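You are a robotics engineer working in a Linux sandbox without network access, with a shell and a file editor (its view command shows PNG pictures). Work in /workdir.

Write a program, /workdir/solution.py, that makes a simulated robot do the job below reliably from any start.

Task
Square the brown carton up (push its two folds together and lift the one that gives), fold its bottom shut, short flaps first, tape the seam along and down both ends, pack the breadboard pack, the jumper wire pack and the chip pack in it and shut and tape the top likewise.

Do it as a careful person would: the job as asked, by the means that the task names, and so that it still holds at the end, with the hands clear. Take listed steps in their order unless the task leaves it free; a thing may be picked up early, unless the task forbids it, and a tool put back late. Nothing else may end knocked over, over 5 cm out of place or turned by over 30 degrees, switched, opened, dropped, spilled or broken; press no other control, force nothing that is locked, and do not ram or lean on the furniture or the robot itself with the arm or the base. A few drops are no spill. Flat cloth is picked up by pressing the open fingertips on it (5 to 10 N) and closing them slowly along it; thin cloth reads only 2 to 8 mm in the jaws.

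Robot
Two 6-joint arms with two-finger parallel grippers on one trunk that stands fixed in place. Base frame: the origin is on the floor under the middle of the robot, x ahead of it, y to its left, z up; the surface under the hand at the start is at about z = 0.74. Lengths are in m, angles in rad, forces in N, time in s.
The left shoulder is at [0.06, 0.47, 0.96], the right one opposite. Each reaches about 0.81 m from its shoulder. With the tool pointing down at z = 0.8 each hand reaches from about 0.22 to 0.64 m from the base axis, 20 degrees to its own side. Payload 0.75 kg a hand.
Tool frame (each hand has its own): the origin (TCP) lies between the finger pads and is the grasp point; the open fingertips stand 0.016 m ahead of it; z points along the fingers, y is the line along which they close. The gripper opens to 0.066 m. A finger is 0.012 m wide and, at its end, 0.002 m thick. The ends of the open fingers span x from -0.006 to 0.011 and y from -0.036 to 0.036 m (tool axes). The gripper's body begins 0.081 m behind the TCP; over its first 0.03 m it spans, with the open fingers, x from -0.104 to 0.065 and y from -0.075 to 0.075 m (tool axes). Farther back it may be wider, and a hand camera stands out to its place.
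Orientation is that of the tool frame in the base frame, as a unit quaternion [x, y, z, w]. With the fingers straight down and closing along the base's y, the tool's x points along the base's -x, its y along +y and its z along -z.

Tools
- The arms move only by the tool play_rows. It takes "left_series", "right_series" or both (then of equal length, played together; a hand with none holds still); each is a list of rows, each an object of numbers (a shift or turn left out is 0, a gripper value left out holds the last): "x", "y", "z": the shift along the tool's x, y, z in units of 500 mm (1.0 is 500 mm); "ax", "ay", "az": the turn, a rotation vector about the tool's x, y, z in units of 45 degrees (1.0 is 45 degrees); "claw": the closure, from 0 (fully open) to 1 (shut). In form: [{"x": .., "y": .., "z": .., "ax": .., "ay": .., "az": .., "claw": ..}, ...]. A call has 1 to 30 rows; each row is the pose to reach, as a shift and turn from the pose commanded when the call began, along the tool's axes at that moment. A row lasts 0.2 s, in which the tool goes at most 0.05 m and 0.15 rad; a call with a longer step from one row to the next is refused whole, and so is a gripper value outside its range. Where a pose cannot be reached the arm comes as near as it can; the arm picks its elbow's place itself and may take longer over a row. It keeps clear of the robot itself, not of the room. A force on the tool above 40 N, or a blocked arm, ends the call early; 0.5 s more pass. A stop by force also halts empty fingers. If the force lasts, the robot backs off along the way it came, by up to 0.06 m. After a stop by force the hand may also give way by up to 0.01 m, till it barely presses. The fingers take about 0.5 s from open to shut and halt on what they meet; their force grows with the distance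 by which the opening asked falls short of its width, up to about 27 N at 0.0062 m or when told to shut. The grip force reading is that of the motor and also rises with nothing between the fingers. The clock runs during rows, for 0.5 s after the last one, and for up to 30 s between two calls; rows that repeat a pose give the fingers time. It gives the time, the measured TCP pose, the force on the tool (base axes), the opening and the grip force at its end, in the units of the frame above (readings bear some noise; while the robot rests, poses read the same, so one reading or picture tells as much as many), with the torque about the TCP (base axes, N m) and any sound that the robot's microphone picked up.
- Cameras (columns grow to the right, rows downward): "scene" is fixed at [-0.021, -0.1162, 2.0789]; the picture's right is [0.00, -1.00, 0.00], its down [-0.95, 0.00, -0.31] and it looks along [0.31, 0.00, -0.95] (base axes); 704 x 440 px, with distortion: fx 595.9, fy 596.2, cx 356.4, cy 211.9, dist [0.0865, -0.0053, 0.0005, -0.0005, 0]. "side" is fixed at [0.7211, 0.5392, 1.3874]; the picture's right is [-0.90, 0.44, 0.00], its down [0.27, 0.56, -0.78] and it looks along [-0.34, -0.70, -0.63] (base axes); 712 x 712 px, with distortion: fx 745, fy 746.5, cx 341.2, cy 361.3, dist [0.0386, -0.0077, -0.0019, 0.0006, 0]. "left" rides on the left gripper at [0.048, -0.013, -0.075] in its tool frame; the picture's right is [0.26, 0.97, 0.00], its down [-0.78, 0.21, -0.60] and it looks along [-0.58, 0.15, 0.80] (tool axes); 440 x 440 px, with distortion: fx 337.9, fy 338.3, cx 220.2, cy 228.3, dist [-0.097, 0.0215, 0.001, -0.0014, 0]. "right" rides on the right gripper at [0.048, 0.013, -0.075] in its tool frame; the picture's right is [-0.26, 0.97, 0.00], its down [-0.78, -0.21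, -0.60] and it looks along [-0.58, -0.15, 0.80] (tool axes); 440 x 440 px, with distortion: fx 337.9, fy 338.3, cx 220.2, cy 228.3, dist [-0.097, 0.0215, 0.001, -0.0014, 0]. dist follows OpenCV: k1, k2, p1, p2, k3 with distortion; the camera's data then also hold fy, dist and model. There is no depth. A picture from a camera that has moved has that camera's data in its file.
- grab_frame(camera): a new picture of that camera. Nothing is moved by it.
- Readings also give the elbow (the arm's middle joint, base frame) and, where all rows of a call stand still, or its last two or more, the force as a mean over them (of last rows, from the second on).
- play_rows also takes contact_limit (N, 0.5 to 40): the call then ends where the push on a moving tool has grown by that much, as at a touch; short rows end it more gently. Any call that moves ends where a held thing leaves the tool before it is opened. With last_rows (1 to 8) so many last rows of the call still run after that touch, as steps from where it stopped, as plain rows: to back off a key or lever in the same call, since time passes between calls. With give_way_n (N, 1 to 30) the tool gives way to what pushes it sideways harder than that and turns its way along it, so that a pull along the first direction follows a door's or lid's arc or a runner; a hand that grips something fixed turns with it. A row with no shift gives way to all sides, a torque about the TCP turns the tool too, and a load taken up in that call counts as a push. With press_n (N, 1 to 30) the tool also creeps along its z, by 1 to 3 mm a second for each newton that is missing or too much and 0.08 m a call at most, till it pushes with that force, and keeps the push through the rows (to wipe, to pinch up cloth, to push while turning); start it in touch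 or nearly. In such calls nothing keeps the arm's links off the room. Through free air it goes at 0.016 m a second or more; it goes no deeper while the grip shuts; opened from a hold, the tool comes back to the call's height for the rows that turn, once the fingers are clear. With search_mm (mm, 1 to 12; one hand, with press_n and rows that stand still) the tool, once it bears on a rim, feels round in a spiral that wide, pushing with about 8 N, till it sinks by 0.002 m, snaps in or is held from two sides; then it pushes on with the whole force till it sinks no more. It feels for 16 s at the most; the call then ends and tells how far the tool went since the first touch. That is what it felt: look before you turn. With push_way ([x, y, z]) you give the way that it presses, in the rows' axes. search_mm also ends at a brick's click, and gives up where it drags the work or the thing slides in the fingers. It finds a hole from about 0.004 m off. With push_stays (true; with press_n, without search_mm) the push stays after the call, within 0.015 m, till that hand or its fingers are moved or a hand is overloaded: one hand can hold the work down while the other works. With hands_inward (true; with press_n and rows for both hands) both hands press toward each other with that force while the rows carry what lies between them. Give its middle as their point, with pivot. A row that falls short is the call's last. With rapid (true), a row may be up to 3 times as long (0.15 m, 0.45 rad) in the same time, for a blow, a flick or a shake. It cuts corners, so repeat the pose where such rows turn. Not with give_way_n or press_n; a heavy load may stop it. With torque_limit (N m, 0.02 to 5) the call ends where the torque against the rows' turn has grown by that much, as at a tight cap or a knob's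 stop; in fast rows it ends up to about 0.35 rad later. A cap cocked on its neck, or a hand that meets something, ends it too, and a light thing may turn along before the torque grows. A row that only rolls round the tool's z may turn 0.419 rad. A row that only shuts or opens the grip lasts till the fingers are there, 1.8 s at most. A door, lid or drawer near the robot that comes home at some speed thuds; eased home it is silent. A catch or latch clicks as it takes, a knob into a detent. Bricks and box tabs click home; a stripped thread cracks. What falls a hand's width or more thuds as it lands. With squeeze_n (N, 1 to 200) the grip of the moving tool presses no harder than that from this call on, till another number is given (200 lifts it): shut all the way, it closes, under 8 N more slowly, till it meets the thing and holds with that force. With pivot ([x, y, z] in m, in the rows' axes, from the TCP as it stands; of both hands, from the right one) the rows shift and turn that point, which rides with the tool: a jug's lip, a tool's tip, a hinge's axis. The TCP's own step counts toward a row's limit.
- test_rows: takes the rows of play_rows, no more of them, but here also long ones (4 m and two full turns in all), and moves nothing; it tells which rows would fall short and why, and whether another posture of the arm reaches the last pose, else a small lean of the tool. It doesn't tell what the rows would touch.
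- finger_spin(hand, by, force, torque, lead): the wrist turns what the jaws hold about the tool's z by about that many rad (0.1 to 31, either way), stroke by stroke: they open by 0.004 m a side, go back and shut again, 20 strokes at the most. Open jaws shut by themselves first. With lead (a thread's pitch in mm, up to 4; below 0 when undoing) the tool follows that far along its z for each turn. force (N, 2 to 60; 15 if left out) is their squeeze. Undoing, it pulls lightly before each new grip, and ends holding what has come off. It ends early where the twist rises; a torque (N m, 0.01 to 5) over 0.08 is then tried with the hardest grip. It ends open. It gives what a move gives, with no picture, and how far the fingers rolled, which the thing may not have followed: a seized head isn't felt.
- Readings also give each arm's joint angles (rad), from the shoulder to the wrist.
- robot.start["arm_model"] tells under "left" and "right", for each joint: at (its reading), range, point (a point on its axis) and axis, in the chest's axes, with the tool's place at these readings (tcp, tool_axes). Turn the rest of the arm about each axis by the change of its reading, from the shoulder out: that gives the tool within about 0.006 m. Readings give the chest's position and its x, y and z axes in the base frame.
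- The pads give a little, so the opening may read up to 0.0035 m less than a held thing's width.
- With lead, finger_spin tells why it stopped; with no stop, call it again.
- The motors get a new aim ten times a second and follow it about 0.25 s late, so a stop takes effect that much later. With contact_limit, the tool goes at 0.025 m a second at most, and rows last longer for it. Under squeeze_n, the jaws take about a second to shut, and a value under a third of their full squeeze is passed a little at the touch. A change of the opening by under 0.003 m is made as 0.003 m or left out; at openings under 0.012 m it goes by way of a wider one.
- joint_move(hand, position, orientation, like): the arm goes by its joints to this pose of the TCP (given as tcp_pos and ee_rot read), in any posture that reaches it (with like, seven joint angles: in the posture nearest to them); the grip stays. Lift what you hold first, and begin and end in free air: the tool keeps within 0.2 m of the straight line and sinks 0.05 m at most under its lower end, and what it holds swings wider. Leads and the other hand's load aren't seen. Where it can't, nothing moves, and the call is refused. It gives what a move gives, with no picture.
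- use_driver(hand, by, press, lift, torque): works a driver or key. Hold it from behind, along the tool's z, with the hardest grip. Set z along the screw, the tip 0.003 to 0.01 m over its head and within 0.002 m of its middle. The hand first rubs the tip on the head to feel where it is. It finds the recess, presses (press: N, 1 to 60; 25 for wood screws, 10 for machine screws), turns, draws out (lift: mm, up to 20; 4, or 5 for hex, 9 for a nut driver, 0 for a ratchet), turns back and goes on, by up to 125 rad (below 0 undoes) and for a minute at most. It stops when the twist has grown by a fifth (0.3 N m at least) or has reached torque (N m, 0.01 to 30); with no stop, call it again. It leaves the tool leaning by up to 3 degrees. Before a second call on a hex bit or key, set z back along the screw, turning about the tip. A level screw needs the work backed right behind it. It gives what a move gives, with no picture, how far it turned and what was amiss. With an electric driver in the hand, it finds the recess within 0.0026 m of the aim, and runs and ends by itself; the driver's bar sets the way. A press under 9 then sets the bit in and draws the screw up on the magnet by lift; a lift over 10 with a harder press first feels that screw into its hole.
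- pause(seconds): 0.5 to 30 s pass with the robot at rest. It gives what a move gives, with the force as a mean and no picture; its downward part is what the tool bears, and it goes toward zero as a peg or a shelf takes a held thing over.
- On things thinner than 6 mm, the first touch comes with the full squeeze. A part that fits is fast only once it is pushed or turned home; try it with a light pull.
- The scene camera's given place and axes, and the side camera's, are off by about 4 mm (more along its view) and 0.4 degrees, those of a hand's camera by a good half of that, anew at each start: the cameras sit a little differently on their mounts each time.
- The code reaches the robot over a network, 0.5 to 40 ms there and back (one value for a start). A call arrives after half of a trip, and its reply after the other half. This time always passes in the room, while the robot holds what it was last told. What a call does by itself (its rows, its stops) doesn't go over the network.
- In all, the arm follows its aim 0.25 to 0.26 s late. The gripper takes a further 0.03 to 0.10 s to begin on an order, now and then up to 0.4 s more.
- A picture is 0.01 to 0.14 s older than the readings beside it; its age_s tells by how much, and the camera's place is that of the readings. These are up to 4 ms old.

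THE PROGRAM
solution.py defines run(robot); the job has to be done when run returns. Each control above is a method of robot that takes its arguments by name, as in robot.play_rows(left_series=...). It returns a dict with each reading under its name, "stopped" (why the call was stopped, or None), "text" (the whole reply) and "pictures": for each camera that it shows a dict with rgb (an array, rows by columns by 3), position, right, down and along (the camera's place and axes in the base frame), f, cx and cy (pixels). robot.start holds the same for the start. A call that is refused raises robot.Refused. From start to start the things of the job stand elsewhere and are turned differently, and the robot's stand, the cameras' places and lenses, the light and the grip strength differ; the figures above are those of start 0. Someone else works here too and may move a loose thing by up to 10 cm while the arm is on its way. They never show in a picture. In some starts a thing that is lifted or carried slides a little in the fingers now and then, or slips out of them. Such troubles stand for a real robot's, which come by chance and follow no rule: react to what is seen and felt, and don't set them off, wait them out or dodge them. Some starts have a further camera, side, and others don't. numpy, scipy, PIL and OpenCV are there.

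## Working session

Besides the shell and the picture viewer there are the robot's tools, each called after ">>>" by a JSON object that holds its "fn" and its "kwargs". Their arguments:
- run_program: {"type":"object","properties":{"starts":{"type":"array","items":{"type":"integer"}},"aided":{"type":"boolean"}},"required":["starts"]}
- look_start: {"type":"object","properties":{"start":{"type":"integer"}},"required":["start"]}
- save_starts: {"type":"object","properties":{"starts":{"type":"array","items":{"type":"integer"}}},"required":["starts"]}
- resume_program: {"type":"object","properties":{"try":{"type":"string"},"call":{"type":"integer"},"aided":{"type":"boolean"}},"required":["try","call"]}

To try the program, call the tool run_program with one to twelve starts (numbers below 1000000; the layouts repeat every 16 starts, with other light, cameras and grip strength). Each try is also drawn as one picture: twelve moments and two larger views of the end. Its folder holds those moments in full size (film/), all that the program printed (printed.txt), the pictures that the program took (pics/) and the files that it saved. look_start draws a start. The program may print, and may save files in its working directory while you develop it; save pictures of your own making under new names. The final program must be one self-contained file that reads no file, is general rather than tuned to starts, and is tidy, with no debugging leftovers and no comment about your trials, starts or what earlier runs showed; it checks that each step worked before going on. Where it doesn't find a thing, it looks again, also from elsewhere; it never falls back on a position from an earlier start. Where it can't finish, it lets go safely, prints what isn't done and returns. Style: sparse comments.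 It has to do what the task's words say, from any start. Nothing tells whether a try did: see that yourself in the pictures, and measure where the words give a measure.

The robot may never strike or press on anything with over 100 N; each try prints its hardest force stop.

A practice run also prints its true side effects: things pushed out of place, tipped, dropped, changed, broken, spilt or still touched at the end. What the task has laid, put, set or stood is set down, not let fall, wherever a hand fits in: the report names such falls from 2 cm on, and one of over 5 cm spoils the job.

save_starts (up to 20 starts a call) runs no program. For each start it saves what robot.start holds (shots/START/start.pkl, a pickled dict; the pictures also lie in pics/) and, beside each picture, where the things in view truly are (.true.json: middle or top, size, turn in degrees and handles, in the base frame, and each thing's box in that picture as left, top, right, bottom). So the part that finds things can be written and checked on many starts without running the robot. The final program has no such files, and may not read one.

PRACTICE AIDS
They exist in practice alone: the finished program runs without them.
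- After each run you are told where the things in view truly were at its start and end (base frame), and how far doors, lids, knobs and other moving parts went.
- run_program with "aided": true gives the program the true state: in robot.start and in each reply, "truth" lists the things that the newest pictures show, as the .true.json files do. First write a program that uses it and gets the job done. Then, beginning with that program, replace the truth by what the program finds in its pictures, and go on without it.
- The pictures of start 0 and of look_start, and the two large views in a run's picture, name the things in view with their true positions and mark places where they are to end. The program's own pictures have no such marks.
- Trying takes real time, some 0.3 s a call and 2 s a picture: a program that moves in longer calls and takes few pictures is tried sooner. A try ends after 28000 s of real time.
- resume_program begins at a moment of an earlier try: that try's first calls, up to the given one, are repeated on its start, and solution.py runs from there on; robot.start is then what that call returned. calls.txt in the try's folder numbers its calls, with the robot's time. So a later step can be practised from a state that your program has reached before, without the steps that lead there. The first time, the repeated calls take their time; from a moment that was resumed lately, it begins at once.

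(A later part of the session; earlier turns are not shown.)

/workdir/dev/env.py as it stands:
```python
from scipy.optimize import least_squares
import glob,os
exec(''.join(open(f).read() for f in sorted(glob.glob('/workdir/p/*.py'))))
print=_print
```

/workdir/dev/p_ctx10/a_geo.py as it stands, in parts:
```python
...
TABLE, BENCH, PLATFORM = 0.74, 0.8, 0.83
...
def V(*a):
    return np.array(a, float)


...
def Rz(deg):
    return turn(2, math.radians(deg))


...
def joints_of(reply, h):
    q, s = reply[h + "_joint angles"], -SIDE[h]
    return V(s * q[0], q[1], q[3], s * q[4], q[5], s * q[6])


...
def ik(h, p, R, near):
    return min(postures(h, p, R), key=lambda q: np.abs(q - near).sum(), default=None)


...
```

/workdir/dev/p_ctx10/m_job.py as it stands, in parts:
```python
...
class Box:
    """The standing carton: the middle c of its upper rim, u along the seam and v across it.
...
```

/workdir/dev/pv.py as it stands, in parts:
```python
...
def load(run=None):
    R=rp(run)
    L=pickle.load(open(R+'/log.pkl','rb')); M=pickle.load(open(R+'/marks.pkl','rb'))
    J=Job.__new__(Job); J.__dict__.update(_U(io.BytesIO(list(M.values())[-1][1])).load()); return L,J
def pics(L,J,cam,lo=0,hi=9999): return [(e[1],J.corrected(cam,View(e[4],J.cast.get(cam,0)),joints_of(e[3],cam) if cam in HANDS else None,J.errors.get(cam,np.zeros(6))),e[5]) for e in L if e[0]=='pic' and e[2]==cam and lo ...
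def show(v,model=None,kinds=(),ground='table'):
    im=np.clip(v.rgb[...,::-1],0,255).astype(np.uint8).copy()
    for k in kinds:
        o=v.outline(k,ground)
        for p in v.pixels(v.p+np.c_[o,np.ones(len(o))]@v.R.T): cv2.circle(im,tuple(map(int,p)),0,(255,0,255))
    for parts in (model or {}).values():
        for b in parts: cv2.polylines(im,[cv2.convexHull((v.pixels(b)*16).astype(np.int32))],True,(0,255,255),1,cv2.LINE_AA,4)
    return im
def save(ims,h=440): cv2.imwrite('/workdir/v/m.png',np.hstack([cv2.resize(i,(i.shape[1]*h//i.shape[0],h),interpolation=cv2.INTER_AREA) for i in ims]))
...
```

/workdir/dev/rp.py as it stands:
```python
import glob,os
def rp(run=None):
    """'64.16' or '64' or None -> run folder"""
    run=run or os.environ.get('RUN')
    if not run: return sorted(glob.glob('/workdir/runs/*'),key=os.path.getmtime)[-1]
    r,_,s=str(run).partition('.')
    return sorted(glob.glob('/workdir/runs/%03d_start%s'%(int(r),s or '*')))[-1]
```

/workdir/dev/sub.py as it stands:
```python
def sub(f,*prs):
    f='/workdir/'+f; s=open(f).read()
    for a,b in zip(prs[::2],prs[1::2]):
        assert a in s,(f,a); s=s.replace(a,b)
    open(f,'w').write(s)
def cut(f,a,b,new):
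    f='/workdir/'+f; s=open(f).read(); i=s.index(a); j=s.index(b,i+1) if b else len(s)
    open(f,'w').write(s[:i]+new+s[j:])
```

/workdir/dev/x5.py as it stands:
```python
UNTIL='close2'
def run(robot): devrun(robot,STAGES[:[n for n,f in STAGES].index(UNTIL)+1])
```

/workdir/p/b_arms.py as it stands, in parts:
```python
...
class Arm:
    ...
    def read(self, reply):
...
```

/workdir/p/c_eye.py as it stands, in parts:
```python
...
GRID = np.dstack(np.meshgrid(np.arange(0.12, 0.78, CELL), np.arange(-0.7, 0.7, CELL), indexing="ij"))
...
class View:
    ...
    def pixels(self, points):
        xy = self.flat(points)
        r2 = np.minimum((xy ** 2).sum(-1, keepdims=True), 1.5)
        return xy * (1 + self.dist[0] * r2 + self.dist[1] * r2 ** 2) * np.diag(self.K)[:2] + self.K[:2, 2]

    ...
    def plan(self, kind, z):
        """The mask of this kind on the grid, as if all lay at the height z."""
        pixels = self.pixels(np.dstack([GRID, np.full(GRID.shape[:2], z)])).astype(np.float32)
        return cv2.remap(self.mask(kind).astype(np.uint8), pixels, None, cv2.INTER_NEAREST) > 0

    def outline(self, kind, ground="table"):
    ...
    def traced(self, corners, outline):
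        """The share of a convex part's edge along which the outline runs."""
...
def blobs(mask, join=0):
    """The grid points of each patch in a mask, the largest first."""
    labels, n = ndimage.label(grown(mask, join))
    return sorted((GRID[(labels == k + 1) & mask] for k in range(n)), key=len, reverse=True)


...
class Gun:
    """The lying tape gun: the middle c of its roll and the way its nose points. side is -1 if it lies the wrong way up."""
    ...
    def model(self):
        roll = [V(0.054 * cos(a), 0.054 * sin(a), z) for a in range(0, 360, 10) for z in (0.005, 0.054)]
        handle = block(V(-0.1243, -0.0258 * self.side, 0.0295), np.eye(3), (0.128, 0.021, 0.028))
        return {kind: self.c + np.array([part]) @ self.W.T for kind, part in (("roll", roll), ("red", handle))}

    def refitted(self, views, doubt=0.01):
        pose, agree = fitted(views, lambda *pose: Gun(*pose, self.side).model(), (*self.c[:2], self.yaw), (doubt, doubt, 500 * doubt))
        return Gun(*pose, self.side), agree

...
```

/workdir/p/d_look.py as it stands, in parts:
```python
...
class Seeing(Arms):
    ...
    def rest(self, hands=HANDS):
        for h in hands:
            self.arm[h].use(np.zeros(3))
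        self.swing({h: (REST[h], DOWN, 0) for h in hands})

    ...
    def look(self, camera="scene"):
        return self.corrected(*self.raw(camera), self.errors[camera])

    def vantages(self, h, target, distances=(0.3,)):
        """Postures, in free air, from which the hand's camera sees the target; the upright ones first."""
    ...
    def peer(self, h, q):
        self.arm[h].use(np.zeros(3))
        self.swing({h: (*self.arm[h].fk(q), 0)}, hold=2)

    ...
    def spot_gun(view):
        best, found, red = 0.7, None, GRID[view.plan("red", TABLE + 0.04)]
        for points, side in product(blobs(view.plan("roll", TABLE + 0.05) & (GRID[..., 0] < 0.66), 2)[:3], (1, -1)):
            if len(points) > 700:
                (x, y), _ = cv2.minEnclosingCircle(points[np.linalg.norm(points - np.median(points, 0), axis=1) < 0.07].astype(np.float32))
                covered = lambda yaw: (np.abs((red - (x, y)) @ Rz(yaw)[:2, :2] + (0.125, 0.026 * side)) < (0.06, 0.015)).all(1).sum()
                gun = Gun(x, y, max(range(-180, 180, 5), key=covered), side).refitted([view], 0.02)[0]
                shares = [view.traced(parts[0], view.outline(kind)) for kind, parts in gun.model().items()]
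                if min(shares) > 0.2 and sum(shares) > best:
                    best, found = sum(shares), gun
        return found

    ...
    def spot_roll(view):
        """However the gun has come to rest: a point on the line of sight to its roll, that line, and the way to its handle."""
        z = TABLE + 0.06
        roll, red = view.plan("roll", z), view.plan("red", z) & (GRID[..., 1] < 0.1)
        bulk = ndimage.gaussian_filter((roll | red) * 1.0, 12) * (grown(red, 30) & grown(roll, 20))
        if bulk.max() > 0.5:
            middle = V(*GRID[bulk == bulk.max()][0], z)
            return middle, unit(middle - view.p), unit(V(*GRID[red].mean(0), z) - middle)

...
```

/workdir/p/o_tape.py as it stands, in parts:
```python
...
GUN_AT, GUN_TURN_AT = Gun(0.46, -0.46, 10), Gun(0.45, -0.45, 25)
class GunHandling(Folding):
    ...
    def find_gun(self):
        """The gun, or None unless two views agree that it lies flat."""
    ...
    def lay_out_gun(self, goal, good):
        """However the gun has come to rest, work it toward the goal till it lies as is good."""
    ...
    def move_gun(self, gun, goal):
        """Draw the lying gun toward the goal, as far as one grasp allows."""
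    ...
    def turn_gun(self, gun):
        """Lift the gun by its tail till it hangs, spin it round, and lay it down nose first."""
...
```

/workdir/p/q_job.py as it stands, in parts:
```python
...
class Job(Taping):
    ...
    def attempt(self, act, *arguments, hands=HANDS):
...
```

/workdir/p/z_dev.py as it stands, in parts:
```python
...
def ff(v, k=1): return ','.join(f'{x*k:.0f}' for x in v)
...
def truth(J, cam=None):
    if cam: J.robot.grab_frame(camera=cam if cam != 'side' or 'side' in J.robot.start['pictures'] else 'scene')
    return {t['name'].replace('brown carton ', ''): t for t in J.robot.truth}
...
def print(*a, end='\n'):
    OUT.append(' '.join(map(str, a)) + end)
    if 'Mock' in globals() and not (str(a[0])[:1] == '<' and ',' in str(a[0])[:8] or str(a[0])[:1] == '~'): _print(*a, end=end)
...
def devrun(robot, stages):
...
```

```bash
cd /workdir && python3 - <<'EOF'
exec(open('/workdir/dev/pv.py').read())
L,J=load('69.16')
for e in L:
    if e[0]=='move' and 947<=e[3]<=953:
        q=joints_of(e[2],'right'); p,R=e[1]['right']; qc=ik('right',p,R,q); print(e[3],e[2]['time_s'],q,qc,e[2]['right_width'],e[2].get('heard'))
EOF
sed -n 945,953p runs/069_start16/calls.txt; grep -n "<gun\|@2[45]" runs/064_start19/dev.txt | head; python3 -c "
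import pickle;M=pickle.load(open('/workdir/runs/064_start19/marks.pkl','rb'));print([k for k in M if k.isdigit() and 245<int(k)<265])"; sed -n 245,262p runs/064_start19/calls.txt
```

```text
947 1084.8 [-0.108  0.36   2.621 -0.761 -0.515  0.192] [-0.1117  0.3409  2.6255 -0.7587 -0.5196  0.1934] 0.0218 None
948 1086.0 [-0.11   0.143  2.641 -1.075 -0.401  0.539] [-0.1109  0.1168  2.6405 -1.0701 -0.404   0.5458] 0.0218 None
949 1089.1 [ 0.024 -0.494  2.194  0.283  0.852 -0.445] [ 0.0203 -0.5175  2.1656  0.2981  0.8571 -0.4458] 0.0218 None
950 1094.7 [ 0.693 -0.281  1.915 -0.527  0.86  -2.084] [ 0.6968 -0.2833  1.9043 -0.5416  0.8648 -2.1354] 0.0218 None
951 1096.0 [ 0.691 -0.281  1.915 -0.531  0.859 -2.079] [ 0.6968 -0.2833  1.9043 -0.5416  0.8648 -2.1354] 0.066 None
952 1097.4 [ 0.761 -0.387  1.89  -0.531  0.99  -2.079] [ 0.7659 -0.399   1.878  -0.5328  0.9972 -2.0753] 0.066 None
953 1099.7 [ 0.094 -0.569  2.098  0.019  1.642  0.091] [ 0.7659 -0.399   1.878  -0.5328  0.9972 -2.0753] 0.066 None
945 1082.0 s play_rows
946 1082.7 s play_rows
947 1084.8 s play_rows
948 1086.0 s play_rows
949 1089.1 s play_rows
950 1094.7 s play_rows
951 1096.0 s play_rows
952 1097.4 s play_rows
953 1099.7 s joint_move
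20:[bottom] 348,-128 y34 s91 90,90,85,90 T0.00 err -1,0,-0 <@255> bbf=90 btf=4 fbf=90 ftf=-3 lbf=90 lw=91 rbf=90 | 290,-169,861 y-56 t90 
['246', '247', '248', '249', '250', '251', '252', '254', '257', '259', '260', '263', '264']
245 330.8 s play_rows
246 331.9 s play_rows
247 332.8 s play_rows
248 334.1 s play_rows
249 335.8 s play_rows
250 336.7 s play_rows
251 340.2 s play_rows
252 344.9 s play_rows
253 344.9 s grab_frame
254 349.3 s play_rows
255 349.3 s grab_frame
256 349.8 s grab_frame
257 352.2 s play_rows
258 352.2 s grab_frame
259 354.2 s play_rows
260 358.3 s play_rows
261 358.3 s grab_frame
262 358.4 s grab_frame
```

```bash
cd /workdir && cat > dev/x7.py <<'EOF'
def drops(J):
    def note(s): t=truth(J,'scene').get('red tape gun'); print('NOTE',s,J.robot.n,t and (t['centre'],t['yaw'],t['tilt']))
    J.table_edge = min(-0.62, np.percentile(GRID[J.look().plan("table", TABLE)][:, 1], 0.2)); J.carton=Box('bottom',.348,-.128,34,90,90,90,90,90)
    g=J.lay_out_gun(GUN_TURN_AT,GUN_TURN_AT.near); note('laid')
    J.turn_gun(g); note('turned')
    J.peer('right',J.vantages('right',g.c)[0]); J.look('right'); J.rest(['right'])
    g=J.find_gun()
    if g is None or g.side>0: raise Done
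    J.move_gun(g,Gun(.42,-.5,-10))
    g=J.lay_out_gun(GUN_AT,GUN_AT.near); note('back')
def run(robot): devrun(robot,[('drops',drops)])
EOF
./mk dev/x7.py 64.19 254 drops
```

```text
resume 064_start19 254
```

>>> {"fn": "resume_program", "kwargs": {"try": "064_start19", "call": 254, "aided": true}}

```text
start 19: the program ran to its end; ended at 416 s after 43 calls; force stops 0; side effects: kit carton back bottom is still touched; kit carton front bottom is still touched; picture: runs/070_start19/film.png
truly, at the start (base frame, m): brown carton middle [0.487, -0.042, 0.742], turned -73.0 degrees; breadboard pack middle [0.524, 0.144, 0.75], turned 2.0 degrees; brown carton inside top [0.444, -0.055, 0.813], turned -73.0 degrees; jumper wire pack middle [0.393, 0.122, 0.753], turned 4.0 degrees; chip pack middle [0.311, 0.037, 0.752], turned -98.0 degrees; brown carton left bottom flap middle [0.399, -0.038, 0.748], turned to 0.0 degrees (shut 90.0, open 0.0); brown carton front bottom flap middle [0.404, -0.068, 0.742], turned to 0.0 degrees (shut 90.0, open 0.0); brown carton back bottom flap middle [0.446, -0.201, 0.751], turned to 0.0 degrees (shut 90.0, open 0.0); brown carton left wall middle [0.478, -0.013, 0.748], turned to 2.0 degrees (shut 90.0, open 0.0); brown carton back wall middle [0.529, -0.176, 0.751], turned to 178.0 degrees (shut 90.0, open 0.0); brown carton left top flap middle [0.556, 0.011, 0.748], turned to 0.0 degrees (shut 90.0, open 0.0); brown carton front top flap middle [0.569, -0.016, 0.742], turned to 0.0 degrees (shut 90.0, open 0.0); red meter lead middle [0.57, 0.408, 0.806]; black meter lead middle [0.577, 0.406, 0.806]
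truly, at the end (base frame, m): brown carton middle [0.291, -0.168, 0.861], turned -57.0 degrees; breadboard pack middle [0.375, 0.562, 0.81], turned 0.0 degrees; brown carton inside top [0.35, -0.128, 0.906], turned -57.0 degrees; jumper wire pack middle [0.374, 0.477, 0.813], turned 0.0 degrees; chip pack middle [0.374, 0.391, 0.812], turned 1.0 degrees; brown carton left bottom flap middle [0.314, -0.071, 0.908], turned to 90.0 degrees (shut 90.0, open 0.0); brown carton front bottom flap middle [0.32, -0.148, 0.912], turned to 90.3 degrees (shut 90.0, open 0.0); brown carton back bottom flap middle [0.379, -0.105, 0.912], turned to 90.3 degrees (shut 90.0, open 0.0); brown carton left wall middle [0.293, -0.042, 0.861], turned to 91.3 degrees (shut 90.0, open 0.0); brown carton back wall middle [0.409, -0.086, 0.861], turned to 88.7 degrees (shut 90.0, open 0.0); brown carton right bottom flap middle [0.385, -0.182, 0.908], turned to 90.0 degrees (shut 90.0, open 0.0); brown carton left top flap middle [0.293, -0.042, 0.779], turned to 0.0 degrees (shut 90.0, open 0.0); brown carton right wall middle [0.406, -0.212, 0.861], turned to 91.3 degrees (shut 90.0, open 0.0); brown carton front top flap middle [0.289, -0.169, 0.775], turned to -2.9 degrees (shut 90.0, open 0.0); brown carton back top flap middle [0.407, -0.087, 0.775], turned to 3.8 degrees (shut 90.0, open 0.0); brown carton right top flap middle [0.406, -0.212, 0.779], turned to -0.0 degrees (shut 90.0, open 0.0)
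truly, parts that move: brown carton left bottom flap turns from 90 (shut) to 0 (open) degrees: 0 at the start, 0 to 135.5 on the way, 90 at the end; brown carton front bottom flap turns from 90 (shut) to 0 (open) degrees: 0 at the start, -1 to 90.3 on the way, 90.3 at the end; brown carton back bottom flap turns from 90 (shut) to 0 (open) degrees: 0 at the start, -0.7 to 90.3 on the way, 90.3 at the end; brown carton left wall turns from 90 (shut) to 0 (open) degrees: 2 at the start, 2 to 135 on the way, 91.3 at the end; brown carton back wall turns from 90 (shut) to 0 (open) degrees: 178 at the start, 45 to 178 on the way, 88.7 at the end; brown carton left top flap turns from 90 (shut) to 0 (open) degrees: 0 at the start, 0 to 0 on the way, 0 at the end; brown carton front top flap turns from 90 (shut) to 0 (open) degrees: 0 at the start, -2.9 to 6.2 on the way, -2.9 at the end; brown carton back top flap turns from 90 (shut) to 0 (open) degrees: 0 at the start, -0.9 to 3.8 on the way, 3.8 at the end
NOTE laid 271 ([0.42, -0.475, 0.769], 25.0, 0)
NOTE turned 283 ([0.434, -0.508, 0.767], 26.0, 176)
```

```bash
cd /workdir; cat runs/070*/dev.txt | cut -c1-160 | grep -v "^Trying"
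```

```text
== drops 254
<gun@258> ('548,-392', 'y34 s1') true 522,-421,769 y34 t0 err 2,-1
moved 267
<gun@270> ('450,-449', 'y25 s1') true 420,-475,769 y25 t0 err 1,-0
NOTE laid 271 ([0.42, -0.475, 0.769], 25.0, 0)
turned 282
NOTE turned 283 ([0.434, -0.508, 0.767], 26.0, 176)
<gun@297> None true 434,-508,767 y26 t176 err None
gave up
```

```bash
cd /workdir && cat > /tmp/t.py <<'EOF'
exec(open('/workdir/dev/pv.py').read())
L,J=load('70.19'); ims=[]
W=Rz(26); c=V(.434,-.508,0)+W@V(.0367,-.0113,0); g=Gun(c[0],c[1],26,-1)
for cam in ('scene','right'):
  for n,v,T in pics(L,J,cam,283,297):
    f=g.refitted([v]); print(n,cam,J.spot_gun(v),ff(f[0].c-g.c,1e3),f[1],[round(v.traced(p[0],v.outline(k)),2) for k,p in f[0].model().items()])
    if n in (285,287):
        im=show(v,g.model(),('roll','red')); x,y=v.pixels(g.c[None])[0].astype(int); r=70 if cam=='scene' else 220
        ims.append(im if cam=='right' else im[max(0,y-r):y+r,x-r:x+r])
save(ims)
EOF
python3 /tmp/t.py
```

```text
283 scene None 3,6,0 268 [np.float64(0.61), np.float64(0.85)]
287 scene None 3,6,0 262 [np.float64(0.61), np.float64(0.82)]
290 scene None 4,5,0 249 [np.float64(0.62), np.float64(0.81)]
293 scene None 3,6,0 209 [np.float64(0.62), np.float64(0.57)]
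296 scene None 2,6,0 83 [np.float64(0.54), 0.0]
285 right None 0,3,0 281 [np.float64(0.36), np.float64(0.51)]
289 right None 1,4,0 201 [np.float64(0.31), np.float64(0.48)]
292 right None -1,3,0 72 [np.float64(0.17), np.float64(0.09)]
295 right None 0,0,0 0 [np.float64(0.0), 0.0]
```

View /workdir/v/m.png

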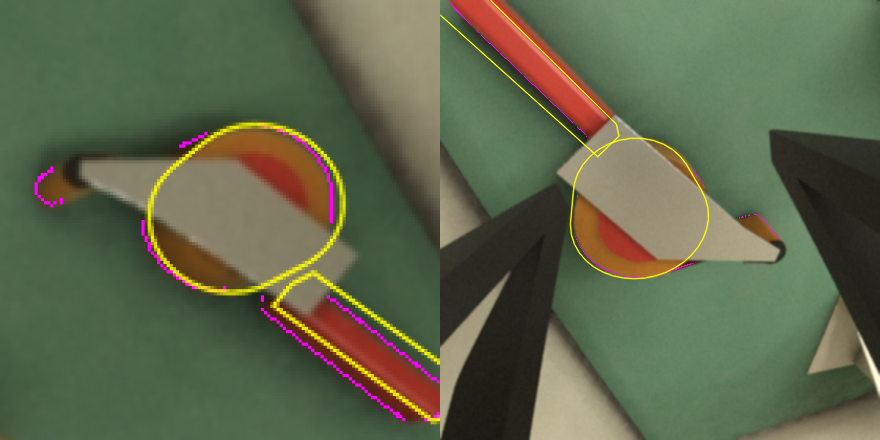

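```bash
cd /workdir && cat > /tmp/e1.py <<'EOF'
exec(open('dev/sub.py').read())
sub('p/d_look.py','''        for points, side in product(blobs(view.plan("roll", TABLE + 0.05) & (GRID[..., 0] < 0.66), 2)[:3], (1, -1)):
            if len(points) > 700:
''','''        roll = view.plan("roll", TABLE + 0.05) & (GRID[..., 0] < 0.68)
        for side, points in ((side, points) for side, join in ((1, 2), (-1, 16)) for points in blobs(roll, join)[:3]):
            if len(points) > 450 + 250 * side:
''','if bulk.max() > 0.5:','if bulk.max() > 0.35:')
EOF
python3 /tmp/e1.py; sed -i 's/print(n,cam,J.spot_gun(v),/s=J.spot_gun(v); print(n,cam,s and (s.side,ff(s.c-g.c,1e3),int(s.yaw)),J.spot_roll(v) and ff(J.spot_roll(v)[0],1e3),/' /tmp/t.py; python3 /tmp/t.py | cut -c1-70; cat > /tmp/t2.py <<'EOF'
exec(open('/workdir/dev/pv.py').read())
import collections; C=collections.Counter()
for a in ('69.16','68.16','64.17','64.18','64.19'):
    L,J=load(a)
    for n,v,T in pics(L,J,'scene',50,1100)[::3]:
        t=[t for t in T if t['name']=='red tape gun']; s=J.spot_gun(v); C[(t and int(t[0]['tilt']>10) if t else 'hid', s and s.side)]+=1
print(C)
EOF
python3 /tmp/t2.py
```

```text
283 scene (-1, '3,6,0', 22) 488,-520,800 3,6,0 268 [np.float64(0.61), 
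287 scene (-1, '4,6,0', 22) 488,-520,800 3,6,0 262 [np.float64(0.61), 
290 scene (-1, '4,5,0', 22) 488,-520,800 4,5,0 249 [np.float64(0.62), 
293 scene (-1, '3,6,0', 22) 488,-520,800 3,6,0 209 [np.float64(0.62), 
296 scene None 486,-520,800 2,6,0 83 [np.float64(0.54), 0.0]
285 right (-1, '0,3,0', 24) 482,-526,800 0,3,0 281 [np.float64(0.36), 
289 right (-1, '1,4,0', 23) 482,-526,800 1,4,0 201 [np.float64(0.31), 
292 right None 398,-452,800 -1,3,0 72 [np.float64(0.17), np.float64(0.
295 right None None 0,0,0 0 [np.float64(0.0), 0.0]
Counter({(0, 1): 70, ('hid', 1): 11, (1, None): 10, (0, None): 3, (1, 1): 1, ('hid', None): 1})
```

```bash
cd /workdir && cat > dev/x7.py <<'EOF'
def drops(J):
    def note(s): t=truth(J,'scene').get('red tape gun'); print('NOTE',s,J.robot.n,t and (t['centre'],t['yaw'],t['tilt']))
    note('begin')
    for _ in range(3):
        if J.attempt(J.lay_out_gun,GUN_AT,GUN_AT.near,hands=['right']): break
    note('back')
def run(robot): devrun(robot,[('drops',drops)])
EOF
./mk dev/x7.py 70.19 282 drops
```

```text
resume 070_start19 282
```

>>> {"fn": "resume_program", "kwargs": {"try": "070_start19", "call": 282, "aided": true}}

```text
start 19: the program ran to its end; ended at 499 s after 56 calls; force stops 0; side effects: kit carton back bottom is still touched; kit carton front bottom is still touched; picture: runs/071_start19/film.png
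truly, at the start (base frame, m): brown carton middle [0.487, -0.042, 0.742], turned -73.0 degrees; breadboard pack middle [0.524, 0.144, 0.75], turned 2.0 degrees; brown carton inside top [0.444, -0.055, 0.813], turned -73.0 degrees; jumper wire pack middle [0.393, 0.122, 0.753], turned 4.0 degrees; chip pack middle [0.311, 0.037, 0.752], turned -98.0 degrees; brown carton left bottom flap middle [0.399, -0.038, 0.748], turned to 0.0 degrees (shut 90.0, open 0.0); brown carton front bottom flap middle [0.404, -0.068, 0.742], turned to 0.0 degrees (shut 90.0, open 0.0); brown carton back bottom flap middle [0.446, -0.201, 0.751], turned to 0.0 degrees (shut 90.0, open 0.0); brown carton left wall middle [0.478, -0.013, 0.748], turned to 2.0 degrees (shut 90.0, open 0.0); brown carton back wall middle [0.529, -0.176, 0.751], turned to 178.0 degrees (shut 90.0, open 0.0); brown carton left top flap middle [0.556, 0.011, 0.748], turned to 0.0 degrees (shut 90.0, open 0.0); brown carton front top flap middle [0.569, -0.016, 0.742], turned to 0.0 degrees (shut 90.0, open 0.0); red meter lead middle [0.57, 0.408, 0.806]; black meter lead middle [0.577, 0.406, 0.806]
truly, at the end (base frame, m): brown carton middle [0.29, -0.17, 0.861], turned -56.0 degrees; breadboard pack middle [0.375, 0.562, 0.81], turned 0.0 degrees; brown carton inside top [0.35, -0.131, 0.906], turned -56.0 degrees; jumper wire pack middle [0.374, 0.477, 0.813], turned 0.0 degrees; chip pack middle [0.374, 0.391, 0.812], turned 1.0 degrees; brown carton left bottom flap middle [0.313, -0.074, 0.909], turned to 89.2 degrees (shut 90.0, open 0.0); brown carton front bottom flap middle [0.318, -0.151, 0.921], turned to 74.9 degrees (shut 90.0, open 0.0); brown carton back bottom flap middle [0.378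, -0.108, 0.918], turned to 80.5 degrees (shut 90.0, open 0.0); brown carton left wall middle [0.292, -0.044, 0.861], turned to 91.2 degrees (shut 90.0, open 0.0); brown carton back wall middle [0.408, -0.088, 0.861], turned to 88.8 degrees (shut 90.0, open 0.0); brown carton right bottom flap middle [0.385, -0.185, 0.909], turned to 89.0 degrees (shut 90.0, open 0.0); brown carton left top flap middle [0.292, -0.044, 0.779], turned to 0.0 degrees (shut 90.0, open 0.0); brown carton right wall middle [0.405, -0.214, 0.861], turned to 91.2 degrees (shut 90.0, open 0.0); brown carton front top flap middle [0.289, -0.171, 0.775], turned to -0.9 degrees (shut 90.0, open 0.0); brown carton back top flap middle [0.407, -0.089, 0.775], turned to 1.7 degrees (shut 90.0, open 0.0); red tape gun middle [0.424, -0.477, 0.769], turned 11.0 degrees
truly, parts that move: brown carton left bottom flap turns from 90 (shut) to 0 (open) degrees: 0 at the start, 0 to 90 on the way, 89.2 at the end; brown carton front bottom flap turns from 90 (shut) to 0 (open) degrees: 0 at the start, 0 to 90.3 on the way, 74.9 at the end; brown carton back bottom flap turns from 90 (shut) to 0 (open) degrees: 0 at the start, 0 to 90.3 on the way, 80.5 at the end; brown carton left wall turns from 90 (shut) to 0 (open) degrees: 2 at the start, 2 to 91.3 on the way, 91.2 at the end; brown carton back wall turns from 90 (shut) to 0 (open) degrees: 178 at the start, 88.7 to 178 on the way, 88.8 at the end; brown carton left top flap turns from 90 (shut) to 0 (open) degrees: 0 at the start, 0 to 0 on the way, 0 at the end; brown carton front top flap turns from 90 (shut) to 0 (open) degrees: 0 at the start, -2.9 to 0 on the way, -0.9 at the end; brown carton right bottom flap turns from 90 (shut) to 0 (open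) degrees: 90 at the start, 89 to 90 on the way, 89 at the end
NOTE begin 283 None
!!@303 a move was stopped: stopped in row 8 (right hand): the held thing left [('lay_out_gun', 1440), ('turn_gun', 1509)]
NOTE back 338 ([0.424, -0.477, 0.769], 11.0, 0)
```

```bash
cd /workdir; cat runs/071*/dev.txt | cut -c1-160 | grep -v "^Trying"
```

```text
== drops 282
NOTE begin 283 None
<gun@286> ('472,-499', 'y24 s-1') true 434,-508,767 y26 t176 err -0,4
moved 295
<gun@298> ('450,-451', 'y24 s-1') true 412,-458,767 y25 t176 err -0,3
STOP@303 stopped in row 8 (right hand): the held thing left the tool; the comma
!!@303 a move was stopped: stopped in row 8 (right hand): the held thing left [('lay_out_gun', 1440), ('turn_gun', 1509)]
<gun@311> ('444,-438', 'y25 s-1') true 405,-447,767 y25 t176 err 1,4
turned 322
<gun@325> ('421,-392', 'y25 s1') true 391,-417,769 y25 t0 err 2,-1
moved 334
<gun@337> ('460,-459', 'y11 s1') true 424,-477,769 y11 t0 err 2,-0
NOTE back 338 ([0.424, -0.477, 0.769], 11.0, 0)
```

```bash
cd /workdir && python3 dev/mock.py dev/x5.py 6,11 fast 2>&1 | tail -12 | cut -c1-170; ./mk dev/x5.py
```

```text
6 t=730 calls 444 pics 95 Not 340,-120 34 Not 330,-160 28 
11 t=704 calls 436 pics 94 Not 340,-120 34 Not 330,-160 28 end_strip:llean=-4@496
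```

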